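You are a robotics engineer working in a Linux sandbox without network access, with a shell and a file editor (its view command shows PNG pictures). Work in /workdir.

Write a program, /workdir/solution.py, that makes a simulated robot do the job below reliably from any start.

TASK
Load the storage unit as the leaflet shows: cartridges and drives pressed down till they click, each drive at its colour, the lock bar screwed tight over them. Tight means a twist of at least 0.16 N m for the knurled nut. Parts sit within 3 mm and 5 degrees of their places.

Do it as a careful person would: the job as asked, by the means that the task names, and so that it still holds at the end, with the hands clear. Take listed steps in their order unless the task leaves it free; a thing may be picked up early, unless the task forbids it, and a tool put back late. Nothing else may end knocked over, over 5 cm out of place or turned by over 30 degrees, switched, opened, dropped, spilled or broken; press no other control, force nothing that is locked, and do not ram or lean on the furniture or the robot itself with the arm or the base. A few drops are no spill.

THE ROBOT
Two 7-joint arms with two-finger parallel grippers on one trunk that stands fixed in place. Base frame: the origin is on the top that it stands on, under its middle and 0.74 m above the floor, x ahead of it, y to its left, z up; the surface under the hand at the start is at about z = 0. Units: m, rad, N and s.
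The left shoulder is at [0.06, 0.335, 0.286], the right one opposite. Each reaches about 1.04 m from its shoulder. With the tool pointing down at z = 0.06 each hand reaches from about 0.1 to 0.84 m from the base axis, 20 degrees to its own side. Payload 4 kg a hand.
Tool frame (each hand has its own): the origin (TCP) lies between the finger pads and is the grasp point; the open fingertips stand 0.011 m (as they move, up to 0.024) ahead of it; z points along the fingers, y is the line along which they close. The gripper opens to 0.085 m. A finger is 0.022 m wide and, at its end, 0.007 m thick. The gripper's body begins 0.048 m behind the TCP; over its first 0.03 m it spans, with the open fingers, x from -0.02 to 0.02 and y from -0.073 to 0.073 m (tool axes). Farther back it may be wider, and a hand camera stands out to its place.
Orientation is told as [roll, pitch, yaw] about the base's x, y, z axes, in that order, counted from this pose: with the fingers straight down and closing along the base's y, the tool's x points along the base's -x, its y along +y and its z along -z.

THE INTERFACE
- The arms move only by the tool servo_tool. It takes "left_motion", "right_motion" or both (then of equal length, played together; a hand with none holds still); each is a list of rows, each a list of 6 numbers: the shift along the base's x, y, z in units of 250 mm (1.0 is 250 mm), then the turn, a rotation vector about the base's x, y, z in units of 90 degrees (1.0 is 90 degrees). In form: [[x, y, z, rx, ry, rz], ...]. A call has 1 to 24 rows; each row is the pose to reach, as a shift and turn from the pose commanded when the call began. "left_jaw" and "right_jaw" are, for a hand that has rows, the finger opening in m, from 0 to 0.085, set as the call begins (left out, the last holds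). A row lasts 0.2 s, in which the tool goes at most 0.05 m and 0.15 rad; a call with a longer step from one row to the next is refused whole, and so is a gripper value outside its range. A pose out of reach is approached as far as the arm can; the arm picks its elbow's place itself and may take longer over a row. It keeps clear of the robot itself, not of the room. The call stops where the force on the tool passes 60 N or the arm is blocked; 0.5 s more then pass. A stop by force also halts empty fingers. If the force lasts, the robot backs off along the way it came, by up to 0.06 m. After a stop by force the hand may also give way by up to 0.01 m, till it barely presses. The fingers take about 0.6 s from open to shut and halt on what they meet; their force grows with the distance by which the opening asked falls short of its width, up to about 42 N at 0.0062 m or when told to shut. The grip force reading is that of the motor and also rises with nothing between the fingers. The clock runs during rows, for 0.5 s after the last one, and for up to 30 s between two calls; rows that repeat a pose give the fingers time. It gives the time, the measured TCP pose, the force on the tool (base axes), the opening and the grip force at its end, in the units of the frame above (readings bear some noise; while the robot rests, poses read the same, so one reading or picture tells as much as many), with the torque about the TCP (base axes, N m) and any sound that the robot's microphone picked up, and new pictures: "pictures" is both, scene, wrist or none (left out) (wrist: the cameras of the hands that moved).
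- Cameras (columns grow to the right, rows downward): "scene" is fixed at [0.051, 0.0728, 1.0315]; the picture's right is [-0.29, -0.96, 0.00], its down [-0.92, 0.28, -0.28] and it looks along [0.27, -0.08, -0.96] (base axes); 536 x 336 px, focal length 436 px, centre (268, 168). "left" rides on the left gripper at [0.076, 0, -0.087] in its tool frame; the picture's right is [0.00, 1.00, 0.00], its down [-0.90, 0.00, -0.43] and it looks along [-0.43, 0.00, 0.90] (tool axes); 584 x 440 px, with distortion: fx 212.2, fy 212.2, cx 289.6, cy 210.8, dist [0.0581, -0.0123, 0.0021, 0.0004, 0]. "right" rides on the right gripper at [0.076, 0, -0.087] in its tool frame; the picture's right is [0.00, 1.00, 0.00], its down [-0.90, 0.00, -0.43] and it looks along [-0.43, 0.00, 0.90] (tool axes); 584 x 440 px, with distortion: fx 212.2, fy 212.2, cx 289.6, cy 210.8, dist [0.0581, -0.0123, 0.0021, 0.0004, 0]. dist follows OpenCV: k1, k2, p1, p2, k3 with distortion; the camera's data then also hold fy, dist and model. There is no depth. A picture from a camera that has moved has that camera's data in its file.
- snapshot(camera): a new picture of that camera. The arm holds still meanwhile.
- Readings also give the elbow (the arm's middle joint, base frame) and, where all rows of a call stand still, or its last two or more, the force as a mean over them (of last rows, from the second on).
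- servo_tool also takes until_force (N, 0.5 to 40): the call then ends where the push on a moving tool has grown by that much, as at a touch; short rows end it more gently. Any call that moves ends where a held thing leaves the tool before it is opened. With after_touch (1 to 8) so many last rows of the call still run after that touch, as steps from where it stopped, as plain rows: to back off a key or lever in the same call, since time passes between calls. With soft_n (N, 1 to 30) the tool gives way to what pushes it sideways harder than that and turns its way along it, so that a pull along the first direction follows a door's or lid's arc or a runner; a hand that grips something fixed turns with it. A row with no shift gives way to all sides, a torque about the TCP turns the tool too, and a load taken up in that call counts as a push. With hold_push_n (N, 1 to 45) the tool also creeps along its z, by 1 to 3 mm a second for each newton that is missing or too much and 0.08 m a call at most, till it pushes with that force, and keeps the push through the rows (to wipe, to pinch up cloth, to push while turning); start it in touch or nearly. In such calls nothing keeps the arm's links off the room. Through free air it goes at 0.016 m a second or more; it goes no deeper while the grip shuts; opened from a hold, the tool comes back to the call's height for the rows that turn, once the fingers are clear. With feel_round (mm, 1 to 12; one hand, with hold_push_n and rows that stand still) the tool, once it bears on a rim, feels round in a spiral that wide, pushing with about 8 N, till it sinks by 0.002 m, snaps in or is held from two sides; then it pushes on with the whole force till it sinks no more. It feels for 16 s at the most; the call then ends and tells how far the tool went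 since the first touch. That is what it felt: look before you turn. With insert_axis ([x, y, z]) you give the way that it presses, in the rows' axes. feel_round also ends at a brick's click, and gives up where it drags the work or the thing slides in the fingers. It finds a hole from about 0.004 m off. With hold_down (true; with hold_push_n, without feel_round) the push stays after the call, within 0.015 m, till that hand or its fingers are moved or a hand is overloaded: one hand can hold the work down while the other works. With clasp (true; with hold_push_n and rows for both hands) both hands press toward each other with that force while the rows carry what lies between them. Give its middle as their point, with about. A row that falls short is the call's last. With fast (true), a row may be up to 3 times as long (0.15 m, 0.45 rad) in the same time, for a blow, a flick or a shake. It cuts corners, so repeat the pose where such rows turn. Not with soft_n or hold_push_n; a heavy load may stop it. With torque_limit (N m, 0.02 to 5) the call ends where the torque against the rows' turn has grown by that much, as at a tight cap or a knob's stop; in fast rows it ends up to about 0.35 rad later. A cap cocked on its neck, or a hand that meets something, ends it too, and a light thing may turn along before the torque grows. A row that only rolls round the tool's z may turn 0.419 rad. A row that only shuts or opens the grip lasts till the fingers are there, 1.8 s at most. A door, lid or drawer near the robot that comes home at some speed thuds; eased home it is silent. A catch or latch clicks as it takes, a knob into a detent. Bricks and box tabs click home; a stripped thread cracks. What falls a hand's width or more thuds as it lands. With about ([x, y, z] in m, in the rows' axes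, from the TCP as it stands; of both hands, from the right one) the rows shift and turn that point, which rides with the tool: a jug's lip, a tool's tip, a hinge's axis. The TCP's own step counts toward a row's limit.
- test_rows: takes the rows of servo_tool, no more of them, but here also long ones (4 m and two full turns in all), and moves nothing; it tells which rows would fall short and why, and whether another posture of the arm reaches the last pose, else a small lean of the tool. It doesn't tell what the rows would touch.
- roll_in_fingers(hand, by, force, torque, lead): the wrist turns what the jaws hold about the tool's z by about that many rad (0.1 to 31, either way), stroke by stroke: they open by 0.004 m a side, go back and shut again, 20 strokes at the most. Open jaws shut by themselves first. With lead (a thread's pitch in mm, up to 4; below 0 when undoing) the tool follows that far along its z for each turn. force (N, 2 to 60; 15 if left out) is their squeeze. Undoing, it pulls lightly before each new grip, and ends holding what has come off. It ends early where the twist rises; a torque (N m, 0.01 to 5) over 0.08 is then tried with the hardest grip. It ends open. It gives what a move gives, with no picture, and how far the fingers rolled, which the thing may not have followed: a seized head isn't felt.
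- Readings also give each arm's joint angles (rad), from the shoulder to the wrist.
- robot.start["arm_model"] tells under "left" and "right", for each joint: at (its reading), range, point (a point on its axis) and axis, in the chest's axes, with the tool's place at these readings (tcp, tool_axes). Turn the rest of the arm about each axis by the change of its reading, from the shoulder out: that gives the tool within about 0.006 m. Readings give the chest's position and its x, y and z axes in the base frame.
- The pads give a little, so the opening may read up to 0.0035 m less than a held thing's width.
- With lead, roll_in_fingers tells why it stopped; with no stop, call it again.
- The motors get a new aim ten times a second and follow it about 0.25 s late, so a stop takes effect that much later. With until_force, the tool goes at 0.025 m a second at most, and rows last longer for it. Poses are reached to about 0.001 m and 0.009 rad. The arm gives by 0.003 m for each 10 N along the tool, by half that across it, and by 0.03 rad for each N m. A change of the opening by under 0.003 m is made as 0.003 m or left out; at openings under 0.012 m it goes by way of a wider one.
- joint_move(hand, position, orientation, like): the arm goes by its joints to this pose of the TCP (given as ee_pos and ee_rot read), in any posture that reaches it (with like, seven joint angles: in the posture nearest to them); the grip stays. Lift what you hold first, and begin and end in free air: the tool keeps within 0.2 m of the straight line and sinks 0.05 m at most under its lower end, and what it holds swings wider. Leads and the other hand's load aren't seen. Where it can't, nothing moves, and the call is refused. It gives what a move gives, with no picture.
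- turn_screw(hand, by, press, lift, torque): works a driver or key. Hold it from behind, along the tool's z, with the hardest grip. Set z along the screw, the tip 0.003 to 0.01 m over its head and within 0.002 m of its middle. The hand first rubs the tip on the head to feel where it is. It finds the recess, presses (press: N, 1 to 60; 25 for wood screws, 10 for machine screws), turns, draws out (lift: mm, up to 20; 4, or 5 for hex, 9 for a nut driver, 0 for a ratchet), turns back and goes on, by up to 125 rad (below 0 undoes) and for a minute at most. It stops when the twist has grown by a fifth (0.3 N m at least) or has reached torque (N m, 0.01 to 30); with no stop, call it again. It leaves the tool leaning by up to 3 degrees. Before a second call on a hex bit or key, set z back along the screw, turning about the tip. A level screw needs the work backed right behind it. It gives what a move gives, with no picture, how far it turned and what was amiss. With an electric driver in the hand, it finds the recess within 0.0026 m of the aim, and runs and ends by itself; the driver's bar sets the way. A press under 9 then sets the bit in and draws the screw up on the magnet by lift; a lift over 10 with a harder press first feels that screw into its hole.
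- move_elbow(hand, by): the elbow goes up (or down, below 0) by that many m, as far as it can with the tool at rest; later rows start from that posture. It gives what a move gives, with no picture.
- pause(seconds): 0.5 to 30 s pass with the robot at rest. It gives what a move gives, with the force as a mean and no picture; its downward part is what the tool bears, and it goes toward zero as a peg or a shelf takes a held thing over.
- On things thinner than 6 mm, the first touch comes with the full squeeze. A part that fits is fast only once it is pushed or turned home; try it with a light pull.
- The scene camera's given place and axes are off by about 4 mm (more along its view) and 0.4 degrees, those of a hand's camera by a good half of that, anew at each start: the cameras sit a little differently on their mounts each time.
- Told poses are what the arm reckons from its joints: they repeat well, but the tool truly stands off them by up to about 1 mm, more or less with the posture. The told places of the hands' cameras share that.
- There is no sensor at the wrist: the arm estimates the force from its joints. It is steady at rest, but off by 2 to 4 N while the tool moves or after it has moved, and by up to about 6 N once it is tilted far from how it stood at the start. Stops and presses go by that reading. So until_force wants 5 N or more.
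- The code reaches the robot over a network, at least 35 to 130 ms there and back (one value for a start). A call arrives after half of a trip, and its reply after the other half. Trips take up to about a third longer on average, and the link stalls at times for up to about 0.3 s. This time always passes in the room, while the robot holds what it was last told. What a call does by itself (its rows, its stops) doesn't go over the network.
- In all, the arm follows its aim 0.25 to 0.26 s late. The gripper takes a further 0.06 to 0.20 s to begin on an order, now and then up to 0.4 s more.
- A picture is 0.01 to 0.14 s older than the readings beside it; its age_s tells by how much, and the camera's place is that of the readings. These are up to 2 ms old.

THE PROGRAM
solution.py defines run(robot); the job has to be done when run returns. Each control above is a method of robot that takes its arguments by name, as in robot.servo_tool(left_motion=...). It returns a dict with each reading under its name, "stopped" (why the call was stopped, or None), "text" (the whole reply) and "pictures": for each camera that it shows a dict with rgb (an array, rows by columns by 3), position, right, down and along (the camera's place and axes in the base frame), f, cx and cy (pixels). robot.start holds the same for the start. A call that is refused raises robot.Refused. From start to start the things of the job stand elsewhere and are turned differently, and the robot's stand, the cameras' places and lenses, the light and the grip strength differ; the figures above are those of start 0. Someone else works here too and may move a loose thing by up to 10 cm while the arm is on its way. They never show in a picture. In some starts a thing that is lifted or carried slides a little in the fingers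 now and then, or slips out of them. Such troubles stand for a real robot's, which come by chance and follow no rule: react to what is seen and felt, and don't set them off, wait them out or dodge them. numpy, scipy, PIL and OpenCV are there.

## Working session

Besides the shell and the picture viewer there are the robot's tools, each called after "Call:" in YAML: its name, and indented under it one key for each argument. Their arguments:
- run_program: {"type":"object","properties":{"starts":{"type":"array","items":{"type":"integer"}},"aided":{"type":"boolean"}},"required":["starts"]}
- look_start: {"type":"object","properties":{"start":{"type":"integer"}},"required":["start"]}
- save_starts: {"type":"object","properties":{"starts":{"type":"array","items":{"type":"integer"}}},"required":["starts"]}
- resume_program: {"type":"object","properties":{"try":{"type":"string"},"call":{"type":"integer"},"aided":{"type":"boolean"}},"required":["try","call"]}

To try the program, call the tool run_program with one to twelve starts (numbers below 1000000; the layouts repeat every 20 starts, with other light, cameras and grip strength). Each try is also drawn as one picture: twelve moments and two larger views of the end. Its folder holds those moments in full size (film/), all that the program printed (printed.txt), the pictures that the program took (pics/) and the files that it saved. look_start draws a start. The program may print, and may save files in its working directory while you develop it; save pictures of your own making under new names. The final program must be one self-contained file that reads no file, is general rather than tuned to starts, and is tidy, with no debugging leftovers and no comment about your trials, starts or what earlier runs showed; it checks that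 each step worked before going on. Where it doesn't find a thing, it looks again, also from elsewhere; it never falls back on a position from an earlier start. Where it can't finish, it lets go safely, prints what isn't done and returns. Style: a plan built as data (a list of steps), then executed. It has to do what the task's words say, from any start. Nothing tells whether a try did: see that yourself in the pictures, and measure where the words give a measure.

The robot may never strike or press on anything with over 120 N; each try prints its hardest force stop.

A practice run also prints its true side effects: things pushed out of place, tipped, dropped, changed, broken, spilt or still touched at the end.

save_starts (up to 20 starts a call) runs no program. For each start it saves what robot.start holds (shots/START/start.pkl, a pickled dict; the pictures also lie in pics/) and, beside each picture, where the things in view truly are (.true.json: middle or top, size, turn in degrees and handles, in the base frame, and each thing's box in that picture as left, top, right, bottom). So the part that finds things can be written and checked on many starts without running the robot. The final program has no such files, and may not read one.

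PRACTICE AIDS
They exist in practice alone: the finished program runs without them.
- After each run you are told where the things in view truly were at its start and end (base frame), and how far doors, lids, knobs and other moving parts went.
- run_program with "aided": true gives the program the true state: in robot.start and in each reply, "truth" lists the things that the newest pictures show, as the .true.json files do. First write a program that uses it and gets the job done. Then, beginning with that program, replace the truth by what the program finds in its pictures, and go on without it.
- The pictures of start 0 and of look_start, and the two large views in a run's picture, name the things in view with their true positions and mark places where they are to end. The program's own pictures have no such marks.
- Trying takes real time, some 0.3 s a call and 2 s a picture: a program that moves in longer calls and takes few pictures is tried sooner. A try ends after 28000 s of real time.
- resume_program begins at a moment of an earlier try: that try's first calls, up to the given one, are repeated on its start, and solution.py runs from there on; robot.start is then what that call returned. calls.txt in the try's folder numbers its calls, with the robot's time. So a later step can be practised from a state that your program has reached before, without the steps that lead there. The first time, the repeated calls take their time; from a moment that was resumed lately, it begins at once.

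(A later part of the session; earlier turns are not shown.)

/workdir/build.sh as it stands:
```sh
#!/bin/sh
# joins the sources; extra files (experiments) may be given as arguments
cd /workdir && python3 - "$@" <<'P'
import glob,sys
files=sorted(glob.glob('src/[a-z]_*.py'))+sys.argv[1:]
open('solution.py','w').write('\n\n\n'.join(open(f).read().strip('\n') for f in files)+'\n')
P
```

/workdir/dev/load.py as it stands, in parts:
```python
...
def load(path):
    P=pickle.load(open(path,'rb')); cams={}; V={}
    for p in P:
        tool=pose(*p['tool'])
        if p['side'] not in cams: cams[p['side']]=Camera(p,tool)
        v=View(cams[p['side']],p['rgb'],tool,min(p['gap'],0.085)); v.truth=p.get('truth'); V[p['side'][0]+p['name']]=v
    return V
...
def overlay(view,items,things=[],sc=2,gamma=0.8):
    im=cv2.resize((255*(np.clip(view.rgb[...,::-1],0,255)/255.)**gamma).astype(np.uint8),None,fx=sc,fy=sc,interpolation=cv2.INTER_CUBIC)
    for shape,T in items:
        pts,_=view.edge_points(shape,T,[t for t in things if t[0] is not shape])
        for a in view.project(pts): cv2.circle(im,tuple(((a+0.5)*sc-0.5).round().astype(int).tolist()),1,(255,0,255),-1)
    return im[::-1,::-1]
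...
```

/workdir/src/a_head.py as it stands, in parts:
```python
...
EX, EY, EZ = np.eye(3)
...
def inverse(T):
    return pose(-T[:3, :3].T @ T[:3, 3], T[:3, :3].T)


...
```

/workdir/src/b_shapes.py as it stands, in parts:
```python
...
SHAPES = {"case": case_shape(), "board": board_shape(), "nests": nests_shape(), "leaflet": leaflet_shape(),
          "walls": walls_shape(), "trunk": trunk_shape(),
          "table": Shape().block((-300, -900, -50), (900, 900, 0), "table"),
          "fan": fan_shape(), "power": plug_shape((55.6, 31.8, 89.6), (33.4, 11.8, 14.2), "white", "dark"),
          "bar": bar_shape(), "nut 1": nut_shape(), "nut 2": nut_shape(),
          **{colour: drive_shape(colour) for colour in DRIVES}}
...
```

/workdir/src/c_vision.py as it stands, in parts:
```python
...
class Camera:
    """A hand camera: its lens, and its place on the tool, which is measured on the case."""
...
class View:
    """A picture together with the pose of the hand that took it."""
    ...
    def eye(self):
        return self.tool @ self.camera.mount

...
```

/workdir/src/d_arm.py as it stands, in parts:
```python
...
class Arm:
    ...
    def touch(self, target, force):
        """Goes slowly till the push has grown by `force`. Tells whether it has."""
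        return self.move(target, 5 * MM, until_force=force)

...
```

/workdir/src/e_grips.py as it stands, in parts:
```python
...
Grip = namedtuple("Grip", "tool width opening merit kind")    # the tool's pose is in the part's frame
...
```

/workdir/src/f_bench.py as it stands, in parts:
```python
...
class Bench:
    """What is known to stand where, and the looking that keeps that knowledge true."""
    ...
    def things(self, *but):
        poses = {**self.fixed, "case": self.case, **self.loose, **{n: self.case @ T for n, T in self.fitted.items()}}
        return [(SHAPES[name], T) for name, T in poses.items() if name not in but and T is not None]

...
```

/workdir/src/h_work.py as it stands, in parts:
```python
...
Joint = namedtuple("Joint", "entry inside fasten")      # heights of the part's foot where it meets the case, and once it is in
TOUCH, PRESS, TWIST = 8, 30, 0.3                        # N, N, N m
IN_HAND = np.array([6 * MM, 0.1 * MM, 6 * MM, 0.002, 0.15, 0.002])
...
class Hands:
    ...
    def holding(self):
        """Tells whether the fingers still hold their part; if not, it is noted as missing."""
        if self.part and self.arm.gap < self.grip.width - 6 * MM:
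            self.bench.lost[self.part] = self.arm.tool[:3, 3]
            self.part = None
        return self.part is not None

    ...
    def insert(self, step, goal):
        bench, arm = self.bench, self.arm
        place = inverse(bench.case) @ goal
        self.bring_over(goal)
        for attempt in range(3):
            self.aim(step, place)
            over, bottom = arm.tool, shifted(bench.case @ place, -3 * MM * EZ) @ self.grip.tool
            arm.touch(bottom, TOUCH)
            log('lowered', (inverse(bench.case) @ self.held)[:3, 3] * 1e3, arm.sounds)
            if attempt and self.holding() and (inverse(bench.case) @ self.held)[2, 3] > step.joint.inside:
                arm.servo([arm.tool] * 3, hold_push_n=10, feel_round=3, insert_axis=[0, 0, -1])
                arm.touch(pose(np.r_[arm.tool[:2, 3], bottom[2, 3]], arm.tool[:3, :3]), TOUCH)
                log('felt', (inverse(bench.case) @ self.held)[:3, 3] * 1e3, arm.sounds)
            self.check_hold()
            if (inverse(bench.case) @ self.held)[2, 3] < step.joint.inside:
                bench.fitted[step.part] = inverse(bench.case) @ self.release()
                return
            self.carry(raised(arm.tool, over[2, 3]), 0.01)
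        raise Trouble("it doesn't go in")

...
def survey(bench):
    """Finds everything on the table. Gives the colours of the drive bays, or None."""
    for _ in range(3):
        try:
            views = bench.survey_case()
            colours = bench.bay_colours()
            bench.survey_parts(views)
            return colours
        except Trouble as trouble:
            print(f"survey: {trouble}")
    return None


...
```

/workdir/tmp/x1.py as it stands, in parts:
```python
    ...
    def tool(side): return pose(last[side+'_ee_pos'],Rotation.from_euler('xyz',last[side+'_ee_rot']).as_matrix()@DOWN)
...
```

```bash
cd /workdir && cp solution.py tmp/sol_v1.py && git init -q . 2>/dev/null; printf 'runs\nshots\ntmp\nstart*\n' > .gitignore; git add -A >/dev/null 2>&1; git commit -qm "first full pipeline" 2>&1 | tail -1; cat runs/010_start23/log.txt | cut -c1-170
```

```text
bash: line 71: git: command not found
10s c6 p1 find_case [0.359 0.022 -0.002] -0.010 0.961
10s c6 p1 board [0.358 0.022 -0.000] -0.115 0.863
30s c17 p4 calibrated right [0.355 0.020 0.000] 0.335 0.981 3 [0.078 -0.001 -0.088]
46s c22 p5 find_case [0.354 0.019 -0.003] -0.155 0.976
46s c22 p5 board [0.355 0.020 -0.000] 0.306 0.718
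67s c33 p8 calibrated left [0.354 0.020 0.000] -0.173 0.978 3 [0.076 0.002 -0.088]
67s c33 p8 board [0.354 0.020 0.000] 0.044 0.727
85s c38 p9 case [0.940 0.225 0.101] 0.101 0.286 0.944
106s c50 p12 search power [[0.334 -0.271 0.058] 0.000]
106s c50 p12 search fan [[0.389 -0.160 0.058] 0.000]
106s c50 p12 search bar [[0.280 -0.201 0.020] 0.000]
106s c50 p12 refresh power 3 [0.000 0.002 -0.000] 0.000 0.869 0.910 True
106s c50 p12 refresh fan 3 [-0.014 -0.002 0.000] 0.000 0.859 0.722 True
106s c50 p12 refresh bar 3 [0.001 -0.000 -0.000] 0.000 0.797 1.0 True
152s c63 p15 search green [[0.354 0.235 0.064] 0.000]
152s c63 p15 search red [[0.355 0.339 0.064] 0.000]
152s c63 p15 search blue [[0.354 0.183 0.064] 0.000]
152s c63 p15 search yellow [[0.355 0.287 0.064] 0.000]
152s c63 p15 refresh green 3 [-0.002 0.004 -0.000] 0.000 0.911 0.880 True
152s c63 p15 refresh red 3 [-0.006 0.003 -0.000] 0.000 0.843 0.782 True
152s c63 p15 refresh blue 3 [-0.006 -0.001 -0.000] 0.000 0.861 0.831 True
152s c63 p15 refresh yellow 3 [0.000 -0.006 0.000] 0.000 0.916 0.884 True
152s c63 p15 search nut 1 [[0.286 0.169 0.013] 0.000]
152s c63 p15 search nut 2 [[0.284 0.328 0.013] 0.000]
152s c63 p15 refresh nut 1 5 [-0.011 -0.019 -0.000] 0.000 0.980 0.951 True
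152s c63 p15 refresh nut 2 3 [-0.005 -0.003 0.000] 0.000 0.836 0.956 True
190s c66 p15 move power right direct [0 0] 2.2 0.070 [0.000 0.000 93.7] lift 0.240
194s c69 p17 refresh power 2 [-0.528 0.353 0.000] 0.000 0.747 0.730 True
194s c69 p17 refresh fan 2 [0.426 -0.113 0.000] 0.000 0.749 0.741 True
194s c69 p17 refresh bar 2 [-0.133 0.527 -0.001] 0.000 0.864 0.982 True
200s c73 p17 reach False [-0.001 -0.186 0.350]
201s c74 p17 gap 56.1 55.6
207s c78 p18 hold power [-0.590 -0.082 2.5] [0.022 -0.010 -0.019] 0.816
207s c78 p18 case [-0.726 -0.069 -0.202] -0.101 0.242 0.930
207s c78 p18 aim 49.1 0.338
212s c83 p19 hold power [0.211 -0.102 -0.435] [0.016 -0.075 -0.014] 0.831
212s c83 p19 case [0.116 -0.001 -0.042] -0.143 0.268 0.947
212s c83 p19 aim 0.847 0.176
217s c86 p19 lowered [-0.068 -92.2 35.3] 
225s c92 p20 case [-0.122 0.165 -0.075] -0.218 0.254 0.968
225s c92 p20 in place power [-0.008 0.111 18.9] 0.069 0.860
232s c97 p20 pressed True -0.064 snap
245s c101 p20 move fan left direct [0 0] 2.2 0.076 [0.000 0.000 92.2] lift 0.258
248s c104 p22 refresh fan 2 [-0.631 -0.420 0.000] 0.000 0.849 0.899 True
248s c104 p22 refresh bar 2 [-0.629 0.444 0.000] 0.000 0.842 0.968 True
254s c108 p22 reach False [-0.072 -0.186 -0.139]
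256s c109 p22 gap 62.4 61.6
262s c113 p23 hold fan [-1.0 0.039 1.8] [-0.068 0.241 0.037] 0.739
262s c113 p23 case [-0.759 -0.900 0.159] -0.058 -0.209 0.992
262s c113 p23 aim 69.4 0.922
266s c118 p24 hold fan [0.097 0.063 -0.841] [-0.085 -0.471 0.039] 0.806
266s c118 p24 case [0.550 0.390 0.119] 0.061 -0.138 0.995
266s c118 p24 aim 2.2 0.485
270s c122 p25 hold fan [0.030 0.057 -0.038] [-0.070 0.036 0.042] 0.807
270s c122 p25 case [-0.087 -0.146 -0.126] -0.065 -0.101 0.993
270s c122 p25 aim 0.688 0.443
273s c126 p25 lowered [0.091 92.2 83.6] 
275s c128 p26 hold fan [-0.754 0.088 -0.141] [-0.071 -0.528 0.043] 0.862
275s c128 p26 case [0.114 -0.074 0.029] -0.037 -0.069 0.995
275s c128 p26 aim 0.652 0.196
277s c130 p27 hold fan [0.037 0.070 -0.112] [-0.072 -0.040 0.039] 0.878
277s c130 p27 case [0.106 0.189 0.062] 0.026 -0.056 1.0
277s c130 p27 aim 0.593 0.271
281s c134 p27 lowered [-0.097 92.3 82.9] 
290s c135 p27 STOP stopped in row 3 (left hand): it sank and bears again, or is held from two sides; the commanded pose is now the measured one
291s c136 p27 felt [0.034 92.5 31.0] 
297s c142 p28 case [-0.155 0.153 0.035] 0.061 -0.116 0.993
297s c142 p28 in place fan [0.085 0.021 14.4] 0.176 0.820
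304s c147 p28 pressed True -0.540 snap
308s c150 p28 move green left direct [0 0] 2.2 0.081 [0.000 0.000 90.9] lift 0.257
312s c153 p30 refresh green 2 [0.132 -0.229 -0.000] 0.000 0.866 0.833 True
312s c153 p30 refresh red 2 [0.356 -0.149 -0.001] 0.000 0.929 0.987 True
312s c153 p30 refresh blue 2 [0.424 -0.050 -0.000] 0.000 0.848 0.835 True
312s c153 p30 refresh yellow 2 [-0.278 -0.317 0.000] 0.000 0.873 0.879 True
312s c153 p30 refresh nut 1 2 [-0.371 -0.538 -0.000] 0.000 0.971 0.986 True
312s c153 p30 refresh nut 2 2 [-0.068 -0.342 -0.000] 0.000 0.987 0.987 True
319s c157 p30 reach False [-0.167 -0.338 -0.159]
321s c158 p30 gap 73.9 73.2
326s c162 p31 hold green [-1.5 -0.075 2.1] [-0.040 -0.093 0.036] 0.775
326s c162 p31 case [-0.265 -0.358 0.135] 0.196 -0.110 1.0
326s c162 p31 aim 70.1 0.123
331s c167 p32 hold green [1.1 -0.019 0.294] [-0.030 0.651 0.021] 0.794
331s c167 p32 case [0.248 0.344 -0.167] 0.029 -0.171 0.992
331s c167 p32 aim 0.970 0.742
336s c169 p32 lowered [0.319 36.0 18.1] snap
343s c175 p33 case [-0.091 -0.042 0.058] 0.088 -0.154 0.982
343s c175 p33 in place green [-0.004 0.024 1.5] 0.100 0.959
347s c178 p33 pressed True 0.432 snap
353s c181 p33 move red left direct [1 0] 2.3 0.085 [0.000 0.000 90.9] lift 0.257
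356s c184 p35 refresh red 2 [-0.068 -0.003 -0.000] 0.000 0.836 0.914 True
356s c184 p35 refresh blue 1 [0.231 -0.413 0.000] 0.000 0.788 0.816 True
356s c184 p35 refresh yellow 2 [0.183 0.126 -0.000] 0.000 0.891 0.860 True
356s c184 p35 refresh nut 2 2 [0.171 0.008 0.000] 0.000 0.946 0.987 True
363s c188 p35 reach False [0.137 0.006 0.041]
364s c189 p35 gap 73.9 73.2
370s c193 p36 hold red [-1.8 -0.137 0.143] [0.018 -0.354 0.058] 0.877
370s c193 p36 case [0.158 -0.045 -0.183] -0.096 -0.203 0.974
370s c193 p36 aim 71.8 0.156
375s c198 p37 hold red [1.4 -0.009 0.071] [0.013 0.793 0.046] 0.877
375s c198 p37 case [0.149 0.261 0.132] 0.036 -0.164 0.989
375s c198 p37 aim 1.0 0.754
382s c202 p37 lowered [0.381 12.0 17.0] snap
388s c208 p38 case [0.048 -0.177 -0.062] -0.025 -0.203 0.970
388s c208 p38 in place red [0.028 0.020 1.3] 0.221 0.959
394s c213 p38 pressed True 0.445 snap
399s c216 p38 move blue left direct [0 0] 2.3 0.085 [0.000 0.000 90.9] lift 0.257
402s c219 p40 refresh blue 2 [0.442 0.619 0.000] 0.000 0.919 0.944 True
402s c219 p40 refresh yellow 2 [0.086 0.471 0.000] 0.000 0.947 0.944 True
402s c219 p40 refresh nut 1 2 [0.194 0.523 0.000] 0.000 0.980 0.987 True
402s c219 p40 refresh nut 2 2 [0.077 0.247 0.000] 0.000 0.975 0.988 True
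409s c223 p40 reach False [-0.123 -0.203 -0.159]
410s c224 p40 gap 73.9 73.2
415s c228 p41 hold blue [-1.7 -0.050 0.599] [0.001 -0.114 0.031] 0.909
415s c228 p41 case [-0.244 -0.329 -0.165] -0.191 -0.236 0.994
415s c228 p41 aim 70.8 0.317
420s c233 p42 hold blue [0.829 -0.022 -0.153] [0.022 0.418 0.001] 0.932
420s c233 p42 case [0.260 0.238 0.034] -0.156 -0.172 0.996
420s c233 p42 aim 1.1 0.511
427s c237 p42 lowered [0.103 -11.5 16.8] snap
434s c243 p43 case [-0.181 -0.138 0.218] 0.062 -0.120 0.961
434s c243 p43 in place blue [0.110 0.005 1.4] 0.184 0.905
440s c248 p43 pressed True 0.557 snap
446s c251 p43 move yellow left direct [0 0] 2.2 0.081 [0.000 0.000 90.9] lift 0.257
449s c254 p45 refresh yellow 2 [-0.324 -0.488 -0.000] 0.000 0.937 0.934 True
449s c254 p45 refresh nut 1 2 [-0.161 -0.479 -0.000] 0.000 0.979 0.947 True
449s c254 p45 refresh nut 2 2 [-0.274 -0.237 -0.000] 0.000 0.947 0.946 True
456s c258 p45 reach False [-0.730 -0.598 -0.759]
457s c259 p45 gap 73.9 73.2
463s c263 p46 hold yellow [-0.769 -0.065 -0.072] [0.001 0.443 0.039] 0.805
463s c263 p46 case [-0.091 0.138 -0.170] -0.108 -0.170 0.991
463s c263 p46 aim 71.8 0.444
466s c266 p47 hold yellow [0.046 -0.047 -0.066] [0.009 -0.038 0.028] 0.897
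466s c266 p47 case [0.298 0.169 -0.073] -0.181 -0.189 0.993
466s c266 p47 aim 0.478 0.327
473s c270 p47 lowered [0.293 -36.1 17.5] snap
491s c277 p48 case [0.623 0.210 0.030] -0.152 0.246 0.932
491s c277 p48 in place yellow [0.097 -0.087 1.2] 0.214 0.866
497s c282 p48 pressed True 1.2 snap
503s c285 p48 move bar right direct [1 0] 1.8 0.036 [0.000 0.000 27.1] lift 0.190
507s c288 p50 refresh bar 2 [1.1 -0.488 -0.000] 0.000 0.958 0.920 True
511s c291 p50 reach False [0.088 -0.101 0.116]
512s c292 p50 gap 22.1 22.0
518s c296 p51 hold bar [0.291 -0.108 -0.385] [-0.010 0.344 -0.093] 0.902
518s c296 p51 case [-0.037 0.222 0.031] -0.121 0.312 0.975
518s c296 p51 aim 5.8 0.586
522s c301 p52 hold bar [0.071 -0.038 0.012] [-0.002 0.040 -0.031] 0.902
522s c301 p52 case [0.034 -0.198 -0.086] -0.206 0.253 0.987
522s c301 p52 aim 0.612 0.180
526s c305 p52 lowered [0.274 0.181 133.4] snap
535s c311 p53 case [-0.026 -0.098 -0.003] -0.209 0.262 0.943
535s c311 p53 in place bar [0.219 0.113 0.355] 0.152 0.992
541s c313 p53 move nut 1 right direct [23 0] 1.6 0.038 [0.000 0.000 27.0] lift 0.200
544s c316 p55 refresh nut 1 2 [0.833 0.694 -0.000] 0.000 0.913 0.831 True
544s c316 p55 refresh nut 2 2 [-0.598 -0.062 -0.000] 0.000 0.916 0.899 True
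549s c320 p55 reach False [-0.366 -0.258 0.106]
550s c321 p55 gap 23.5 23.6
558s c325 p56 hold nut 1 [1.3 -0.031 0.020] [-0.001 -0.078 -0.000] 0.746
558s c325 p56 case [0.252 0.776 0.095] -0.114 0.310 0.976
558s c325 p56 aim 14.8 0.315
562s c330 p57 hold nut 1 [0.070 -0.034 -0.038] [-0.002 0.108 0.000] 0.746
562s c330 p57 case [-0.204 -0.061 0.059] -0.056 0.304 0.987
562s c330 p57 aim 0.760 0.402
564s c332 p57 lowered [0.517 60.0 147.5] snap
572s c338 p58 case [0.232 -0.650 0.073] 0.017 0.275 0.898
572s c338 p58 in place nut 1 [-0.025 0.035 3.7] 0.017 0.947
637s c343 p58 roll 15.0 None [0.320 0.060 -1.7] [1.2 0.597 0.347 1.5 -0.229 1.1 -1.6] [-0.250 0.070 -0.050] snap
698s c344 p58 roll 14.3 None [1.3 0.460 -3.5] [1.5 0.717 0.909 1.5 -0.600 1.2 -3.1] [-0.300 -0.210 0.060] snap
750s c345 p58 roll 9.0 the twist at the wrist rose to the torque asked for [0.220 0.260 -3.9] [1.2 0.602 0.456 1.5 -0.307 1.1 -1.9] [0.050 0.190 -0.170] snap
762s c346 p58 roll 0.140 the twist at the wrist rose to the torque asked for [0.320 0.560 -4.0] [1.2 0.607 0.506 1.5 -0.339 1.1 -2.1] [-0.190 0.060 -0.060] snap
775s c351 p59 case [0.196 0.767 0.109] 0.126 0.217 0.901
775s c351 p59 in place nut 1 [-0.073 -0.044 0.548] 0.033 0.895
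788s c354 p59 move nut 2 left direct [2 15] 1.5 0.038 [2.1 0.572 31.8] lift 0.205
792s c357 p61 refresh nut 2 2 [1.2 -0.640 0.000] 0.000 0.477 0.056 True
792s c357 p61 search nut 2 [[0.303 0.387 0.013] 0.000]
802s c359 p61 move nut 2 left direct [1 0] 1.6 0.038 [0.000 0.000 31.0] lift 0.204
806s c362 p63 refresh nut 2 2 [-0.170 0.340 0.000] 0.000 0.918 0.974 True
811s c366 p63 reach False [-0.347 0.002 0.106]
812s c367 p63 gap 22.5 23.6
819s c371 p64 hold nut 2 [1.4 -0.021 -0.809] [-0.002 1.9 0.000] 0.930
819s c371 p64 case [-1.1 -0.691 -0.102] 0.024 -0.286 0.992
819s c371 p64 aim 15.6 2.2
823s c376 p65 hold nut 2 [0.027 -0.018 -0.025] [-0.001 -0.064 0.000] 0.825
823s c376 p65 case [0.205 0.230 -0.133] -0.109 -0.351 0.994
823s c376 p65 aim 0.981 0.353
827s c380 p65 lowered [-0.152 -60.8 148.1] snap
846s c387 p66 case [0.275 -0.370 -0.108] -0.217 0.179 0.965
846s c387 p66 in place nut 2 [0.048 0.102 4.5] 0.022 0.842
914s c392 p66 roll 15.0 None [-0.209 0.423 -1.6] [1.3 0.449 0.670 1.8 -0.332 0.962 -1.3] [-0.020 0.000 -0.070] snap
976s c393 p66 roll 14.8 None [0.091 -0.077 -2.9] [1.6 0.796 1.4 1.8 -0.827 1.3 -3.1] [0.050 0.010 0.040] snap
1029s c394 p66 roll 8.5 the twist at the wrist rose to the torque asked for [0.391 0.323 -4.5] [1.3 0.483 0.773 1.8 -0.400 0.990 -1.6] [-0.060 -0.130 0.130] snap
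1040s c395 p66 roll 0.035 the twist at the wrist rose to the torque asked for [0.191 0.523 -4.5] [1.3 0.482 0.777 1.8 -0.401 0.983 -1.7] [-0.160 -0.040 -0.100] snap
1053s c400 p67 case [-0.016 0.278 -0.129] -0.346 0.214 0.957
1053s c400 p67 in place nut 2 [0.013 0.063 -0.558] 0.005 0.855
1081s c413 p70 case [-0.656 -0.297 0.084] -0.262 -0.165 0.927
1081s c413 p70 in place power [-0.019 -0.001 -0.980] 0.052 0.932
1081s c413 p70 in place fan [0.092 -0.209 -1.3] 0.057 0.916
1081s c413 p70 in place green [0.070 -0.159 0.403] 0.110 0.937
1081s c413 p70 in place red [0.021 0.099 1.1] 0.192 0.874
1081s c413 p70 in place blue [0.033 -0.128 0.528] 0.135 0.875
1081s c413 p70 in place yellow [-0.112 -0.001 0.546] 0.089 0.916
1081s c413 p70 in place bar [0.389 0.066 -0.469] 0.167 0.938
1081s c413 p70 in place nut 1 [0.258 0.116 -0.535] 0.017 0.948
1081s c413 p70 in place nut 2 [0.138 -0.040 -0.532] 0.027 0.885
1093s c415 p70 PRINT Done: every part is in its place, latched and screwed tight.
1093s c415 p70 cpu 61.7
```

View /workdir/runs/010_start23/film.png

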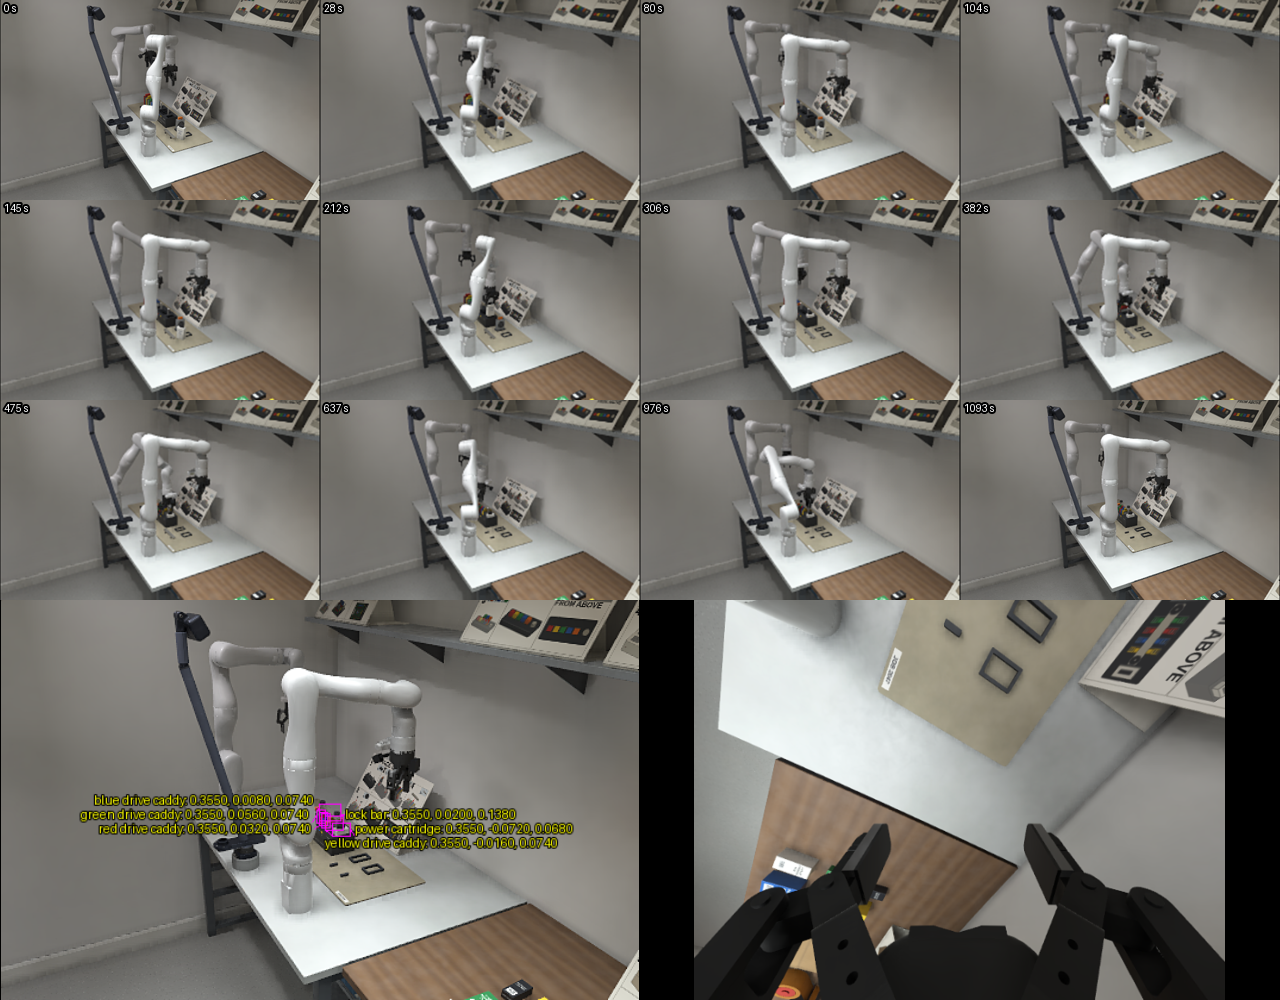

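```bash
cd /workdir
cat > dev/rv.py <<'E'
def log(*a): pass
exec(open('/workdir/dev/load.py').read())
def rv(run,n):
    d=pickle.load(open(glob.glob(f'/workdir/runs/{run}*/v{n:03d}.pkl')[0],'rb'))
    c=d['camera']; pic=dict(position=[0,0,0],right=EX,down=EY,along=EZ,f=c['focal'][0],fy=c['focal'][1],cx=c['centre'][0]+.5,cy=c['centre'][1]+.5,dist=c['dist'],rgb=d['rgb'])
    cam=Camera(pic,np.eye(4)); cam.mount=c['mount']
    v=View(cam,d['rgb'],d['tool'],d['gap']); b=Bench.__new__(Bench); b.fixed,b.case,b.loose,b.fitted,b.lost=d['fixed'],d['case'],d['loose'],d['fitted'],{}
    v.bench=b; v.part=d['part']; v.grip=d['grip'] and Grip(*d['grip']); v.truth=d.get('truth'); v.t=d['t']
    v.held=v.part and v.tool@inverse(v.grip.tool)
    return v
def show(v,sc=2,gamma=0.75,crop=None,extra=None,only=False):
    th=v.bench.things(); items=[(SHAPES[v.part],v.held)] if v.part else []
    if extra is not None: items=extra
    im=overlay(v,items+([] if only else [t for t in th if len(t[0].edges)]),th+items,sc,gamma)[::-1,::-1]
    if crop: x0,y0,x1,y1=crop; im=im[y0*sc:y1*sc,x0*sc:x1*sc]
    return np.ascontiguousarray(im)
def sheet(ims,cols,path='/workdir/tmp/a.png'):
    h=max(i.shape[0] for i in ims); w=max(i.shape[1] for i in ims); ims=[np.pad(i,((0,h-i.shape[0]),(0,w-i.shape[1]),(0,0))) for i in ims]
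    ims+=[ims[0]*0]*(-len(ims)%cols); cv2.imwrite(path,np.vstack([np.hstack(ims[i:i+cols]) for i in range(0,len(ims),cols)]))
E
cat > tmp/t14.py <<'E'
exec(open('dev/rv.py').read())
ims=[]
for a,b in ((36,37),(23,24)):
    nominal=rv('010',a).grip
    for n in (a,b):
        v=rv('010',n); T=v.tool@inverse(nominal.tool)
        ims.append(show(v,4,crop=(200,130,380,300),extra=[(SHAPES[v.part],T)],only=True))
sheet(ims,2)
E
python3 tmp/t14.py
```

```text
(no output)
```

View /workdir/tmp/a.png

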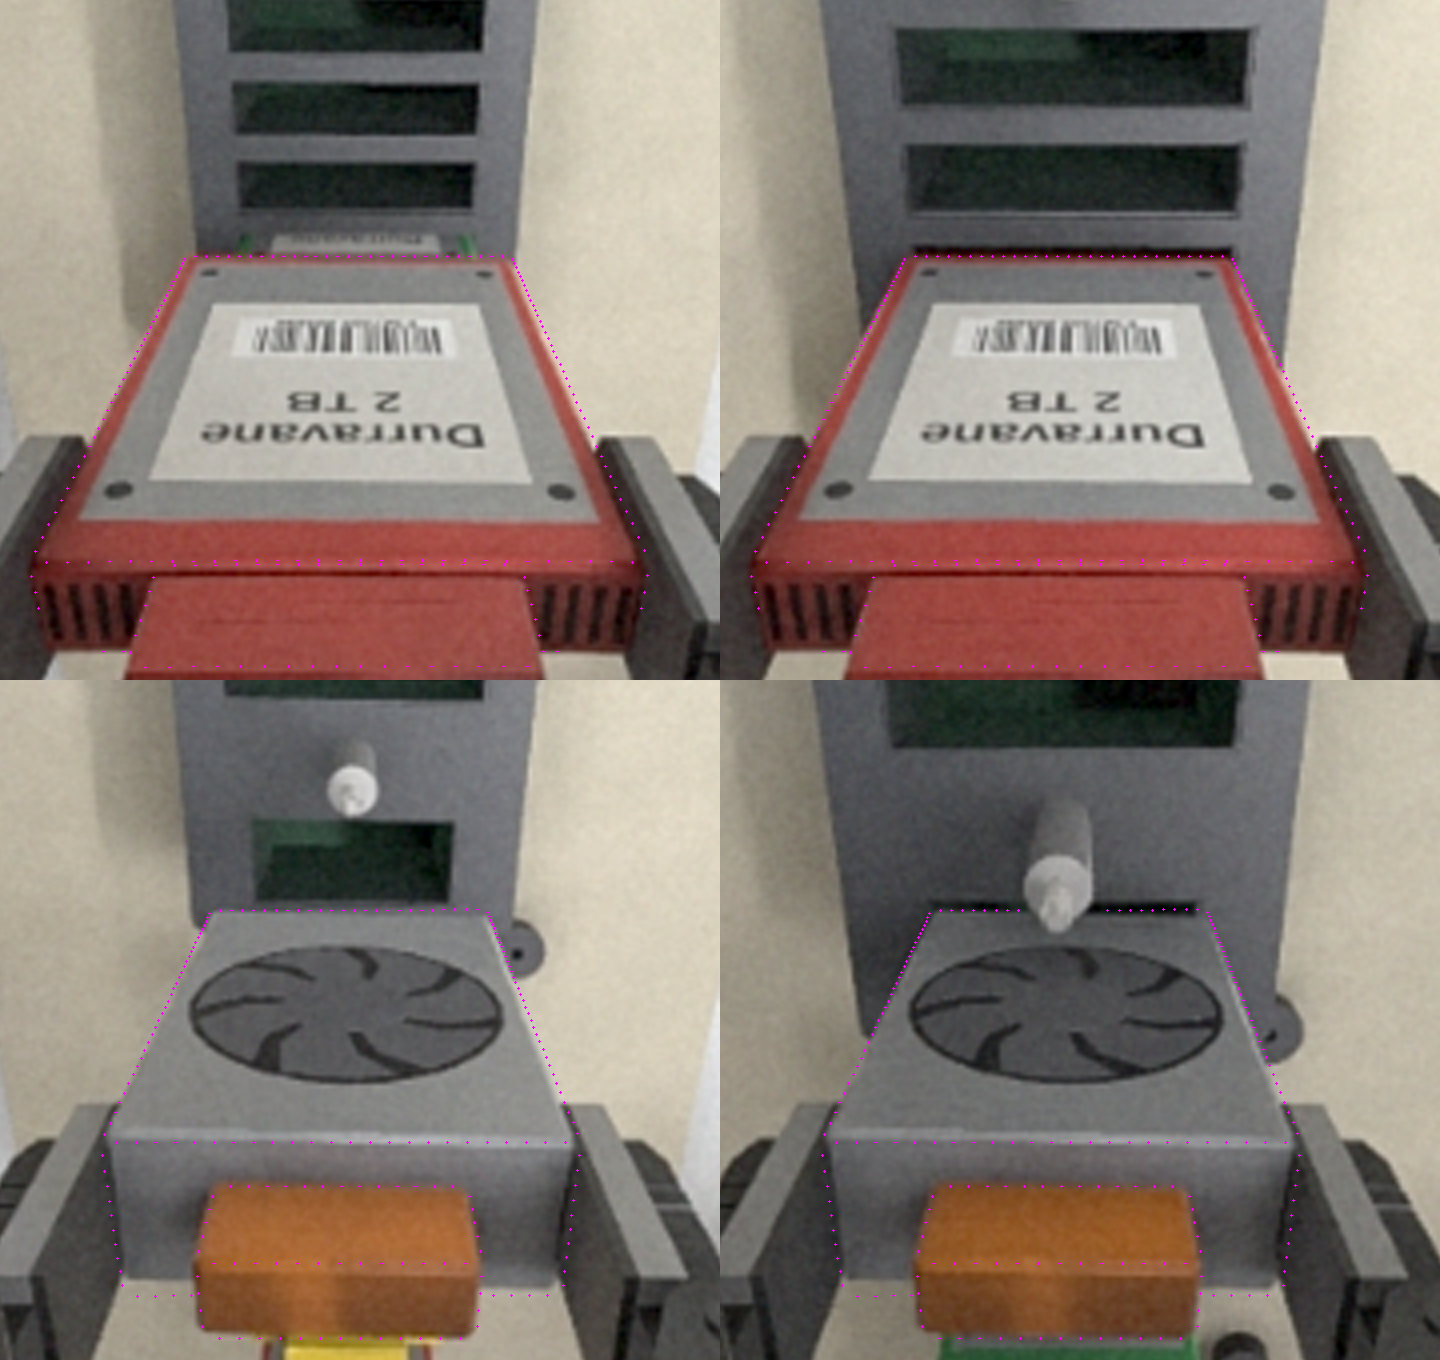

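```bash
cd /workdir && python3 - <<'E'
p='src/h_work.py'; s=open(p).read()
s=s.replace("TOUCH, PRESS, TWIST = 8, 30, 0.3                        # N, N, N m","TOUCH, ENTER, PRESS = 8, 13, 30     # N\nTWIST = 0.3                         # N m")
s=s.replace("            arm.touch(bottom, TOUCH)\n","            arm.sounds = ''\n            arm.touch(bottom, ENTER)\n")
s=s.replace("if attempt and self.holding() and","if self.holding() and").replace("for attempt in range(3):\n            self.aim","for _ in range(3):\n            self.aim")
open(p,'w').write(s)
E
./build.sh dev/hooks.py
```

```text
(no output)
```

Call:
run_program:
  starts: [20,28,25,32]
  aided: true

```text
start 20: the program ran to its end; ended at 1148 s after 500 calls; force stops 0; side effects: none; picture: runs/011_start20/film.png
truly, at the start (base frame, m): lock bar middle [0.28, -0.25, 0.02], turned -90.0 degrees; green drive caddy middle [0.355, 0.186, 0.064], turned -90.0 degrees; red drive caddy middle [0.355, 0.29, 0.064], turned -90.0 degrees; blue drive caddy middle [0.355, 0.134, 0.064], turned -90.0 degrees; yellow drive caddy middle [0.355, 0.238, 0.064], turned -90.0 degrees; fan cartridge middle [0.45, -0.128, 0.019], turned -77.0 degrees; power cartridge middle [0.458, -0.287, 0.022], turned -54.0 degrees; knurled nut middle [0.214, 0.111, 0.013], turned -146.0 degrees; knurled nut middle [0.156, 0.144, 0.007], turned 46.0 degrees; storage case middle [0.355, -0.03, 0.078], turned -90.0 degrees; storage unit leaflet middle [0.63, -0.03, 0.133], turned -90.0 degrees; beige job board middle [0.355, -0.03, 0.008], turned -90.0 degrees
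truly, at the end (base frame, m): lock bar middle [0.355, -0.03, 0.138], turned -90.0 degrees; green drive caddy middle [0.355, 0.006, 0.074], turned -90.0 degrees; red drive caddy middle [0.355, -0.018, 0.074], turned -90.0 degrees; blue drive caddy middle [0.355, -0.042, 0.074], turned -90.0 degrees; yellow drive caddy middle [0.355, -0.066, 0.074], turned -90.0 degrees; fan cartridge middle [0.355, 0.062, 0.068], turned 90.0 degrees; power cartridge middle [0.355, -0.122, 0.068], turned 90.0 degrees; knurled nut middle [0.355, -0.09, 0.15], turned 178.0 degrees; knurled nut middle [0.355, 0.03, 0.15], turned 23.0 degrees
1148s Done: every part is in its place, latched and screwed tight.

start 28: the program ran to its end; ended at 1266 s after 572 calls; force stops 0; side effects: none; picture: runs/011_start28/film.png
truly, at the start (base frame, m): lock bar middle [0.23, -0.35, 0.02], turned -90.0 degrees; green drive caddy middle [0.305, 0.086, 0.064], turned -90.0 degrees; red drive caddy middle [0.305, 0.19, 0.064], turned -90.0 degrees; blue drive caddy middle [0.305, 0.034, 0.064], turned -90.0 degrees; yellow drive caddy middle [0.305, 0.138, 0.064], turned -90.0 degrees; fan cartridge middle [0.399, -0.245, 0.02], turned 49.0 degrees; power cartridge middle [0.394, -0.45, 0.022], turned -141.0 degrees; knurled nut middle [0.189, 0.203, 0.013], turned -95.0 degrees; knurled nut middle [0.172, -0.047, 0.013], turned 106.0 degrees; storage unit leaflet middle [0.58, -0.13, 0.133], turned -90.0 degrees; storage case middle [0.305, -0.13, 0.078], turned -90.0 degrees; beige job board middle [0.305, -0.13, 0.008], turned -90.0 degrees
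truly, at the end (base frame, m): lock bar middle [0.305, -0.129, 0.138], turned -90.0 degrees; green drive caddy middle [0.305, -0.094, 0.074], turned -90.0 degrees; red drive caddy middle [0.305, -0.118, 0.074], turned -90.0 degrees; blue drive caddy middle [0.305, -0.142, 0.074], turned -90.0 degrees; yellow drive caddy middle [0.305, -0.166, 0.074], turned -90.0 degrees; fan cartridge middle [0.305, -0.038, 0.068], turned 90.0 degrees; power cartridge middle [0.305, -0.222, 0.068], turned 91.0 degrees; knurled nut middle [0.305, -0.19, 0.15], turned 20.0 degrees; knurled nut middle [0.305, -0.07, 0.15], turned 68.0 degrees; storage case middle [0.305, -0.13, 0.078], turned -90.0 degrees; storage unit leaflet middle [0.58, -0.13, 0.133], turned -90.0 degrees
639s nut 1: it slipped out of the fingers
639s nut 1: the right hand was stopped on its way
800s nut 1: it isn't tight on the bar
1266s Done: every part is in its place, latched and screwed tight.

start 25: the program ran to its end; ended at 1847 s after 796 calls; force stops 0; side effects: none; picture: runs/011_start25/film.png
truly, at the start (base frame, m): lock bar middle [0.23, -0.3, 0.02], turned -90.0 degrees; green drive caddy middle [0.305, 0.136, 0.064], turned -90.0 degrees; red drive caddy middle [0.305, 0.24, 0.064], turned -90.0 degrees; blue drive caddy middle [0.305, 0.084, 0.064], turned -90.0 degrees; yellow drive caddy middle [0.305, 0.188, 0.064], turned -90.0 degrees; fan cartridge middle [0.398, -0.183, 0.019], turned -78.0 degrees; power cartridge middle [0.411, -0.326, 0.022], turned 78.0 degrees; knurled nut middle [0.135, 0.093, 0.009], turned 116.0 degrees; knurled nut middle [0.182, -0.142, 0.013], turned 178.0 degrees; storage unit leaflet middle [0.58, -0.08, 0.133], turned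 -90.0 degrees; storage case middle [0.305, -0.08, 0.078], turned -90.0 degrees; beige job board middle [0.305, -0.08, 0.008], turned -90.0 degrees
truly, at the end (base frame, m): lock bar middle [0.305, -0.079, 0.138], turned -90.0 degrees; green drive caddy middle [0.305, -0.044, 0.074], turned -90.0 degrees; red drive caddy middle [0.305, -0.068, 0.074], turned -90.0 degrees; blue drive caddy middle [0.305, -0.092, 0.074], turned -90.0 degrees; yellow drive caddy middle [0.305, -0.116, 0.074], turned -90.0 degrees; fan cartridge middle [0.305, 0.012, 0.068], turned 90.0 degrees; power cartridge middle [0.305, -0.172, 0.068], turned 90.0 degrees; knurled nut middle [0.305, -0.14, 0.15], turned 81.0 degrees; knurled nut middle [0.305, -0.02, 0.15], turned 161.0 degrees
539s blue: the right hand was stopped on its way
916s blue: the blue can't be found
1039s blue: the right hand was stopped on its way
1254s bar: it doesn't lie on the posts' shoulders
1846s Done: every part is in its place, latched and screwed tight.

start 32: the program crashed; ended at 647 s after 387 calls; force stops 0; side effects: none; picture: runs/011_start32/film.png
truly, at the start (base frame, m): lock bar middle [0.23, -0.2, 0.02], turned -90.0 degrees; green drive caddy middle [0.305, 0.236, 0.064], turned -90.0 degrees; red drive caddy middle [0.305, 0.34, 0.064], turned -90.0 degrees; blue drive caddy middle [0.305, 0.184, 0.064], turned -90.0 degrees; yellow drive caddy middle [0.305, 0.288, 0.064], turned -90.0 degrees; fan cartridge middle [0.418, -0.15, 0.019], turned 92.0 degrees; power cartridge middle [0.331, -0.309, 0.022], turned 15.0 degrees; knurled nut middle [0.151, 0.096, 0.013], turned 138.0 degrees; knurled nut middle [0.14, 0.272, 0.011], turned -123.0 degrees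; storage case middle [0.305, 0.02, 0.078], turned -90.0 degrees; storage unit leaflet middle [0.58, 0.02, 0.133], turned -90.0 degrees; beige job board middle [0.305, 0.02, 0.008], turned -90.0 degrees
truly, at the end (base frame, m): lock bar middle [0.29, -0.128, 0.016], turned -5.0 degrees; green drive caddy middle [0.305, 0.056, 0.074], turned -90.0 degrees; red drive caddy middle [0.305, 0.032, 0.074], turned -90.0 degrees; blue drive caddy middle [0.305, 0.008, 0.074], turned -90.0 degrees; yellow drive caddy middle [0.305, -0.016, 0.074], turned -90.0 degrees; fan cartridge middle [0.305, 0.112, 0.068], turned 90.0 degrees; power cartridge middle [0.305, -0.072, 0.068], turned 90.0 degrees; knurled nut middle [0.151, 0.096, 0.013], turned 138.0 degrees; knurled nut middle [0.14, 0.272, 0.011], turned -123.0 degrees; storage case middle [0.305, 0.02, 0.078], turned -90.0 degrees; beige job board middle [0.305, 0.02, 0.008], turned -90.0 degrees; storage unit leaflet middle [0.58, 0.02, 0.133], turned -90.0 degrees
634s bar: the robot refused: row 1 steps farther than a row can; nothing moved
643s bar: the left hand was stopped on its way
643s bar: the left hand was stopped on its way
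644s bar: the left hand was stopped on its way
645s bar: the left hand was stopped on its way
646s bar: the left hand was stopped on its way
Traceback (most recent call last):
  File "solution.py", line 1686, in run
    try: _run(robot)
         ~~~~^^^^^^^
  File "solution.py", line 1632, in run
    hands.let_go()
    ~~~~~~~~~~~~^^
  File "solution.py", line 1568, in let_go
    arm.rise()
    ~~~~~~~~^^
  File "solution.py", line 935, in rise
    self.go(raised(self.tool))
    ~~~~~~~^^^^^^^^^^^^^^^^^^^
  File "solution.py", line 912, in go
    raise Trouble(f"the {self.side} hand was stopped on its way")
<run_path>.Trouble: the left hand was stopped on its way
```

```bash
cd /workdir; cp -r src tmp/src_v1; f(){ awk -v a=$2 -v b=$3 '{t=$1+0} t>=a && t<=b' runs/$1*/log.txt | cut -c1-${4:-190}; }; echo 32; f 011_start32 615 644 260; echo 28; f 011_start28 615 860
```

```text
32
618s c328 p54 move bar left direct [1 15] 1.8 0.036 [0.000 56.8 22.9] lift 0.206
622s c331 p56 refresh bar 2 [-0.757 -2.1 -0.000] 0.000 0.949 0.915 True
627s c335 p56 reach False [-0.398 -0.535 0.170]
628s c336 p56 gap 22.1 22.0
634s c339 p56 SHORT left hand out of reach, approached as far as the arm can row 15 (row 15: joint 6, 7 at its end (1 is at the shoulder); short by 0.003 m and 0.105 rad)
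634s c339 p56 PRINT bar: the robot refused: row 1 steps farther than a row can; nothing moved
634s c339 p56 TEST left hand would fall short: row 2 (row 2: joint 6, 7 at its end (1 is at the shoulder); short by 0.021 m and 0.0 rad; another posture of the arm reaches the last pose)
643s c343 p56 SHORT left hand out of reach, approached as far as the arm can row 2 (row 2: joint 6, 7 at its end (1 is at the shoulder); short by 0.008 m and 0.0 rad)
643s c343 p56 PRINT bar: the left hand was stopped on its way
643s c344 p56 SHORT left hand out of reach, approached as far as the arm can row 1 (row 1: joint 6, 7 at its end (1 is at the shoulder); short by 0.02 m and 0.0 rad)
643s c344 p56 PRINT bar: the left hand was stopped on its way
644s c345 p56 SHORT left hand out of reach, approached as far as the arm can row 1 (row 1: joint 6, 7 at its end (1 is at the shoulder); short by 0.03 m and 0.0 rad)
644s c345 p56 PRINT bar: the left hand was stopped on its way
28
623s c360 p60 case [-0.279 0.308 0.086] -0.063 0.023 0.957
623s c360 p60 in place bar [-0.143 0.123 0.035] 0.115 0.992
628s c362 p60 move nut 1 right direct [13 0] 1.7 0.038 [0.000 0.000 27.0] lift 0.200
631s c365 p62 refresh nut 1 2 [0.370 0.344 0.000] 0.000 0.966 0.987 True
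637s c369 p62 reach False [0.355 -0.707 -0.094]
638s c370 p62 gap 23.6 23.6
639s c371 p62 PRINT nut 1: it slipped out of the fingers
639s c372 p62 STOP stopped in row 1 (right hand): the held thing left the tool; the commanded pose is now the measured one
639s c372 p62 PRINT nut 1: the right hand was stopped on its way
667s c384 p65 case [0.018 -0.095 -0.025] -0.088 -0.043 0.860
667s c384 p65 in place nut 1 [-0.048 -0.005 8.9] 0.009 0.185
692s c396 p68 search nut 1 [[0.172 -0.047 0.013] 0.000]
692s c396 p68 refresh nut 1 3 [-0.002 0.001 -0.000] 0.000 0.978 0.987 True
700s c398 p68 move nut 1 right direct [13 0] 1.7 0.038 [0.000 0.000 27.0] lift 0.200
704s c401 p70 refresh nut 1 2 [0.348 0.062 -0.000] 0.000 0.986 0.987 True
709s c405 p70 reach False [-1.0 -0.512 -0.994]
710s c406 p70 gap 23.1 23.6
716s c410 p71 hold nut 1 [0.630 0.037 -0.547] [0.002 -1.3 0.000] 0.770
716s c410 p71 case [0.015 0.002 -0.012] -0.099 -0.058 1.0
716s c410 p71 aim 15.0 1.4
720s c415 p72 hold nut 1 [0.673 0.025 -0.708] [0.001 0.996 -0.000] 0.705
720s c415 p72 case [-0.224 -0.291 -0.047] -0.146 -0.029 0.974
720s c415 p72 aim 0.682 0.960
724s c419 p72 lowered [0.161 61.0 147.2] 
731s c425 p73 case [0.293 -2.5 -0.005] -0.151 0.001 0.934
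731s c425 p73 in place nut 1 [-0.021 0.130 -1.3] 0.022 0.707
799s c430 p73 roll 15.0 None [-0.408 2.9 -1.7] [1.5 0.400 0.890 2.0 -0.372 0.922 -1.3] [-0.170 0.130 0.090] 
800s c431 p73 PRINT nut 1: it isn't tight on the bar
831s c443 p76 case [-0.132 2.9 0.147] -0.004 0.015 0.862
831s c443 p76 in place nut 1 [-0.019 0.030 1.9] 0.027 0.857
839s c447 p77 case [0.078 0.585 -0.021] -0.025 -0.046 0.909
839s c447 p77 in place nut 1 [0.035 -0.024 2.9] 0.015 0.961
```

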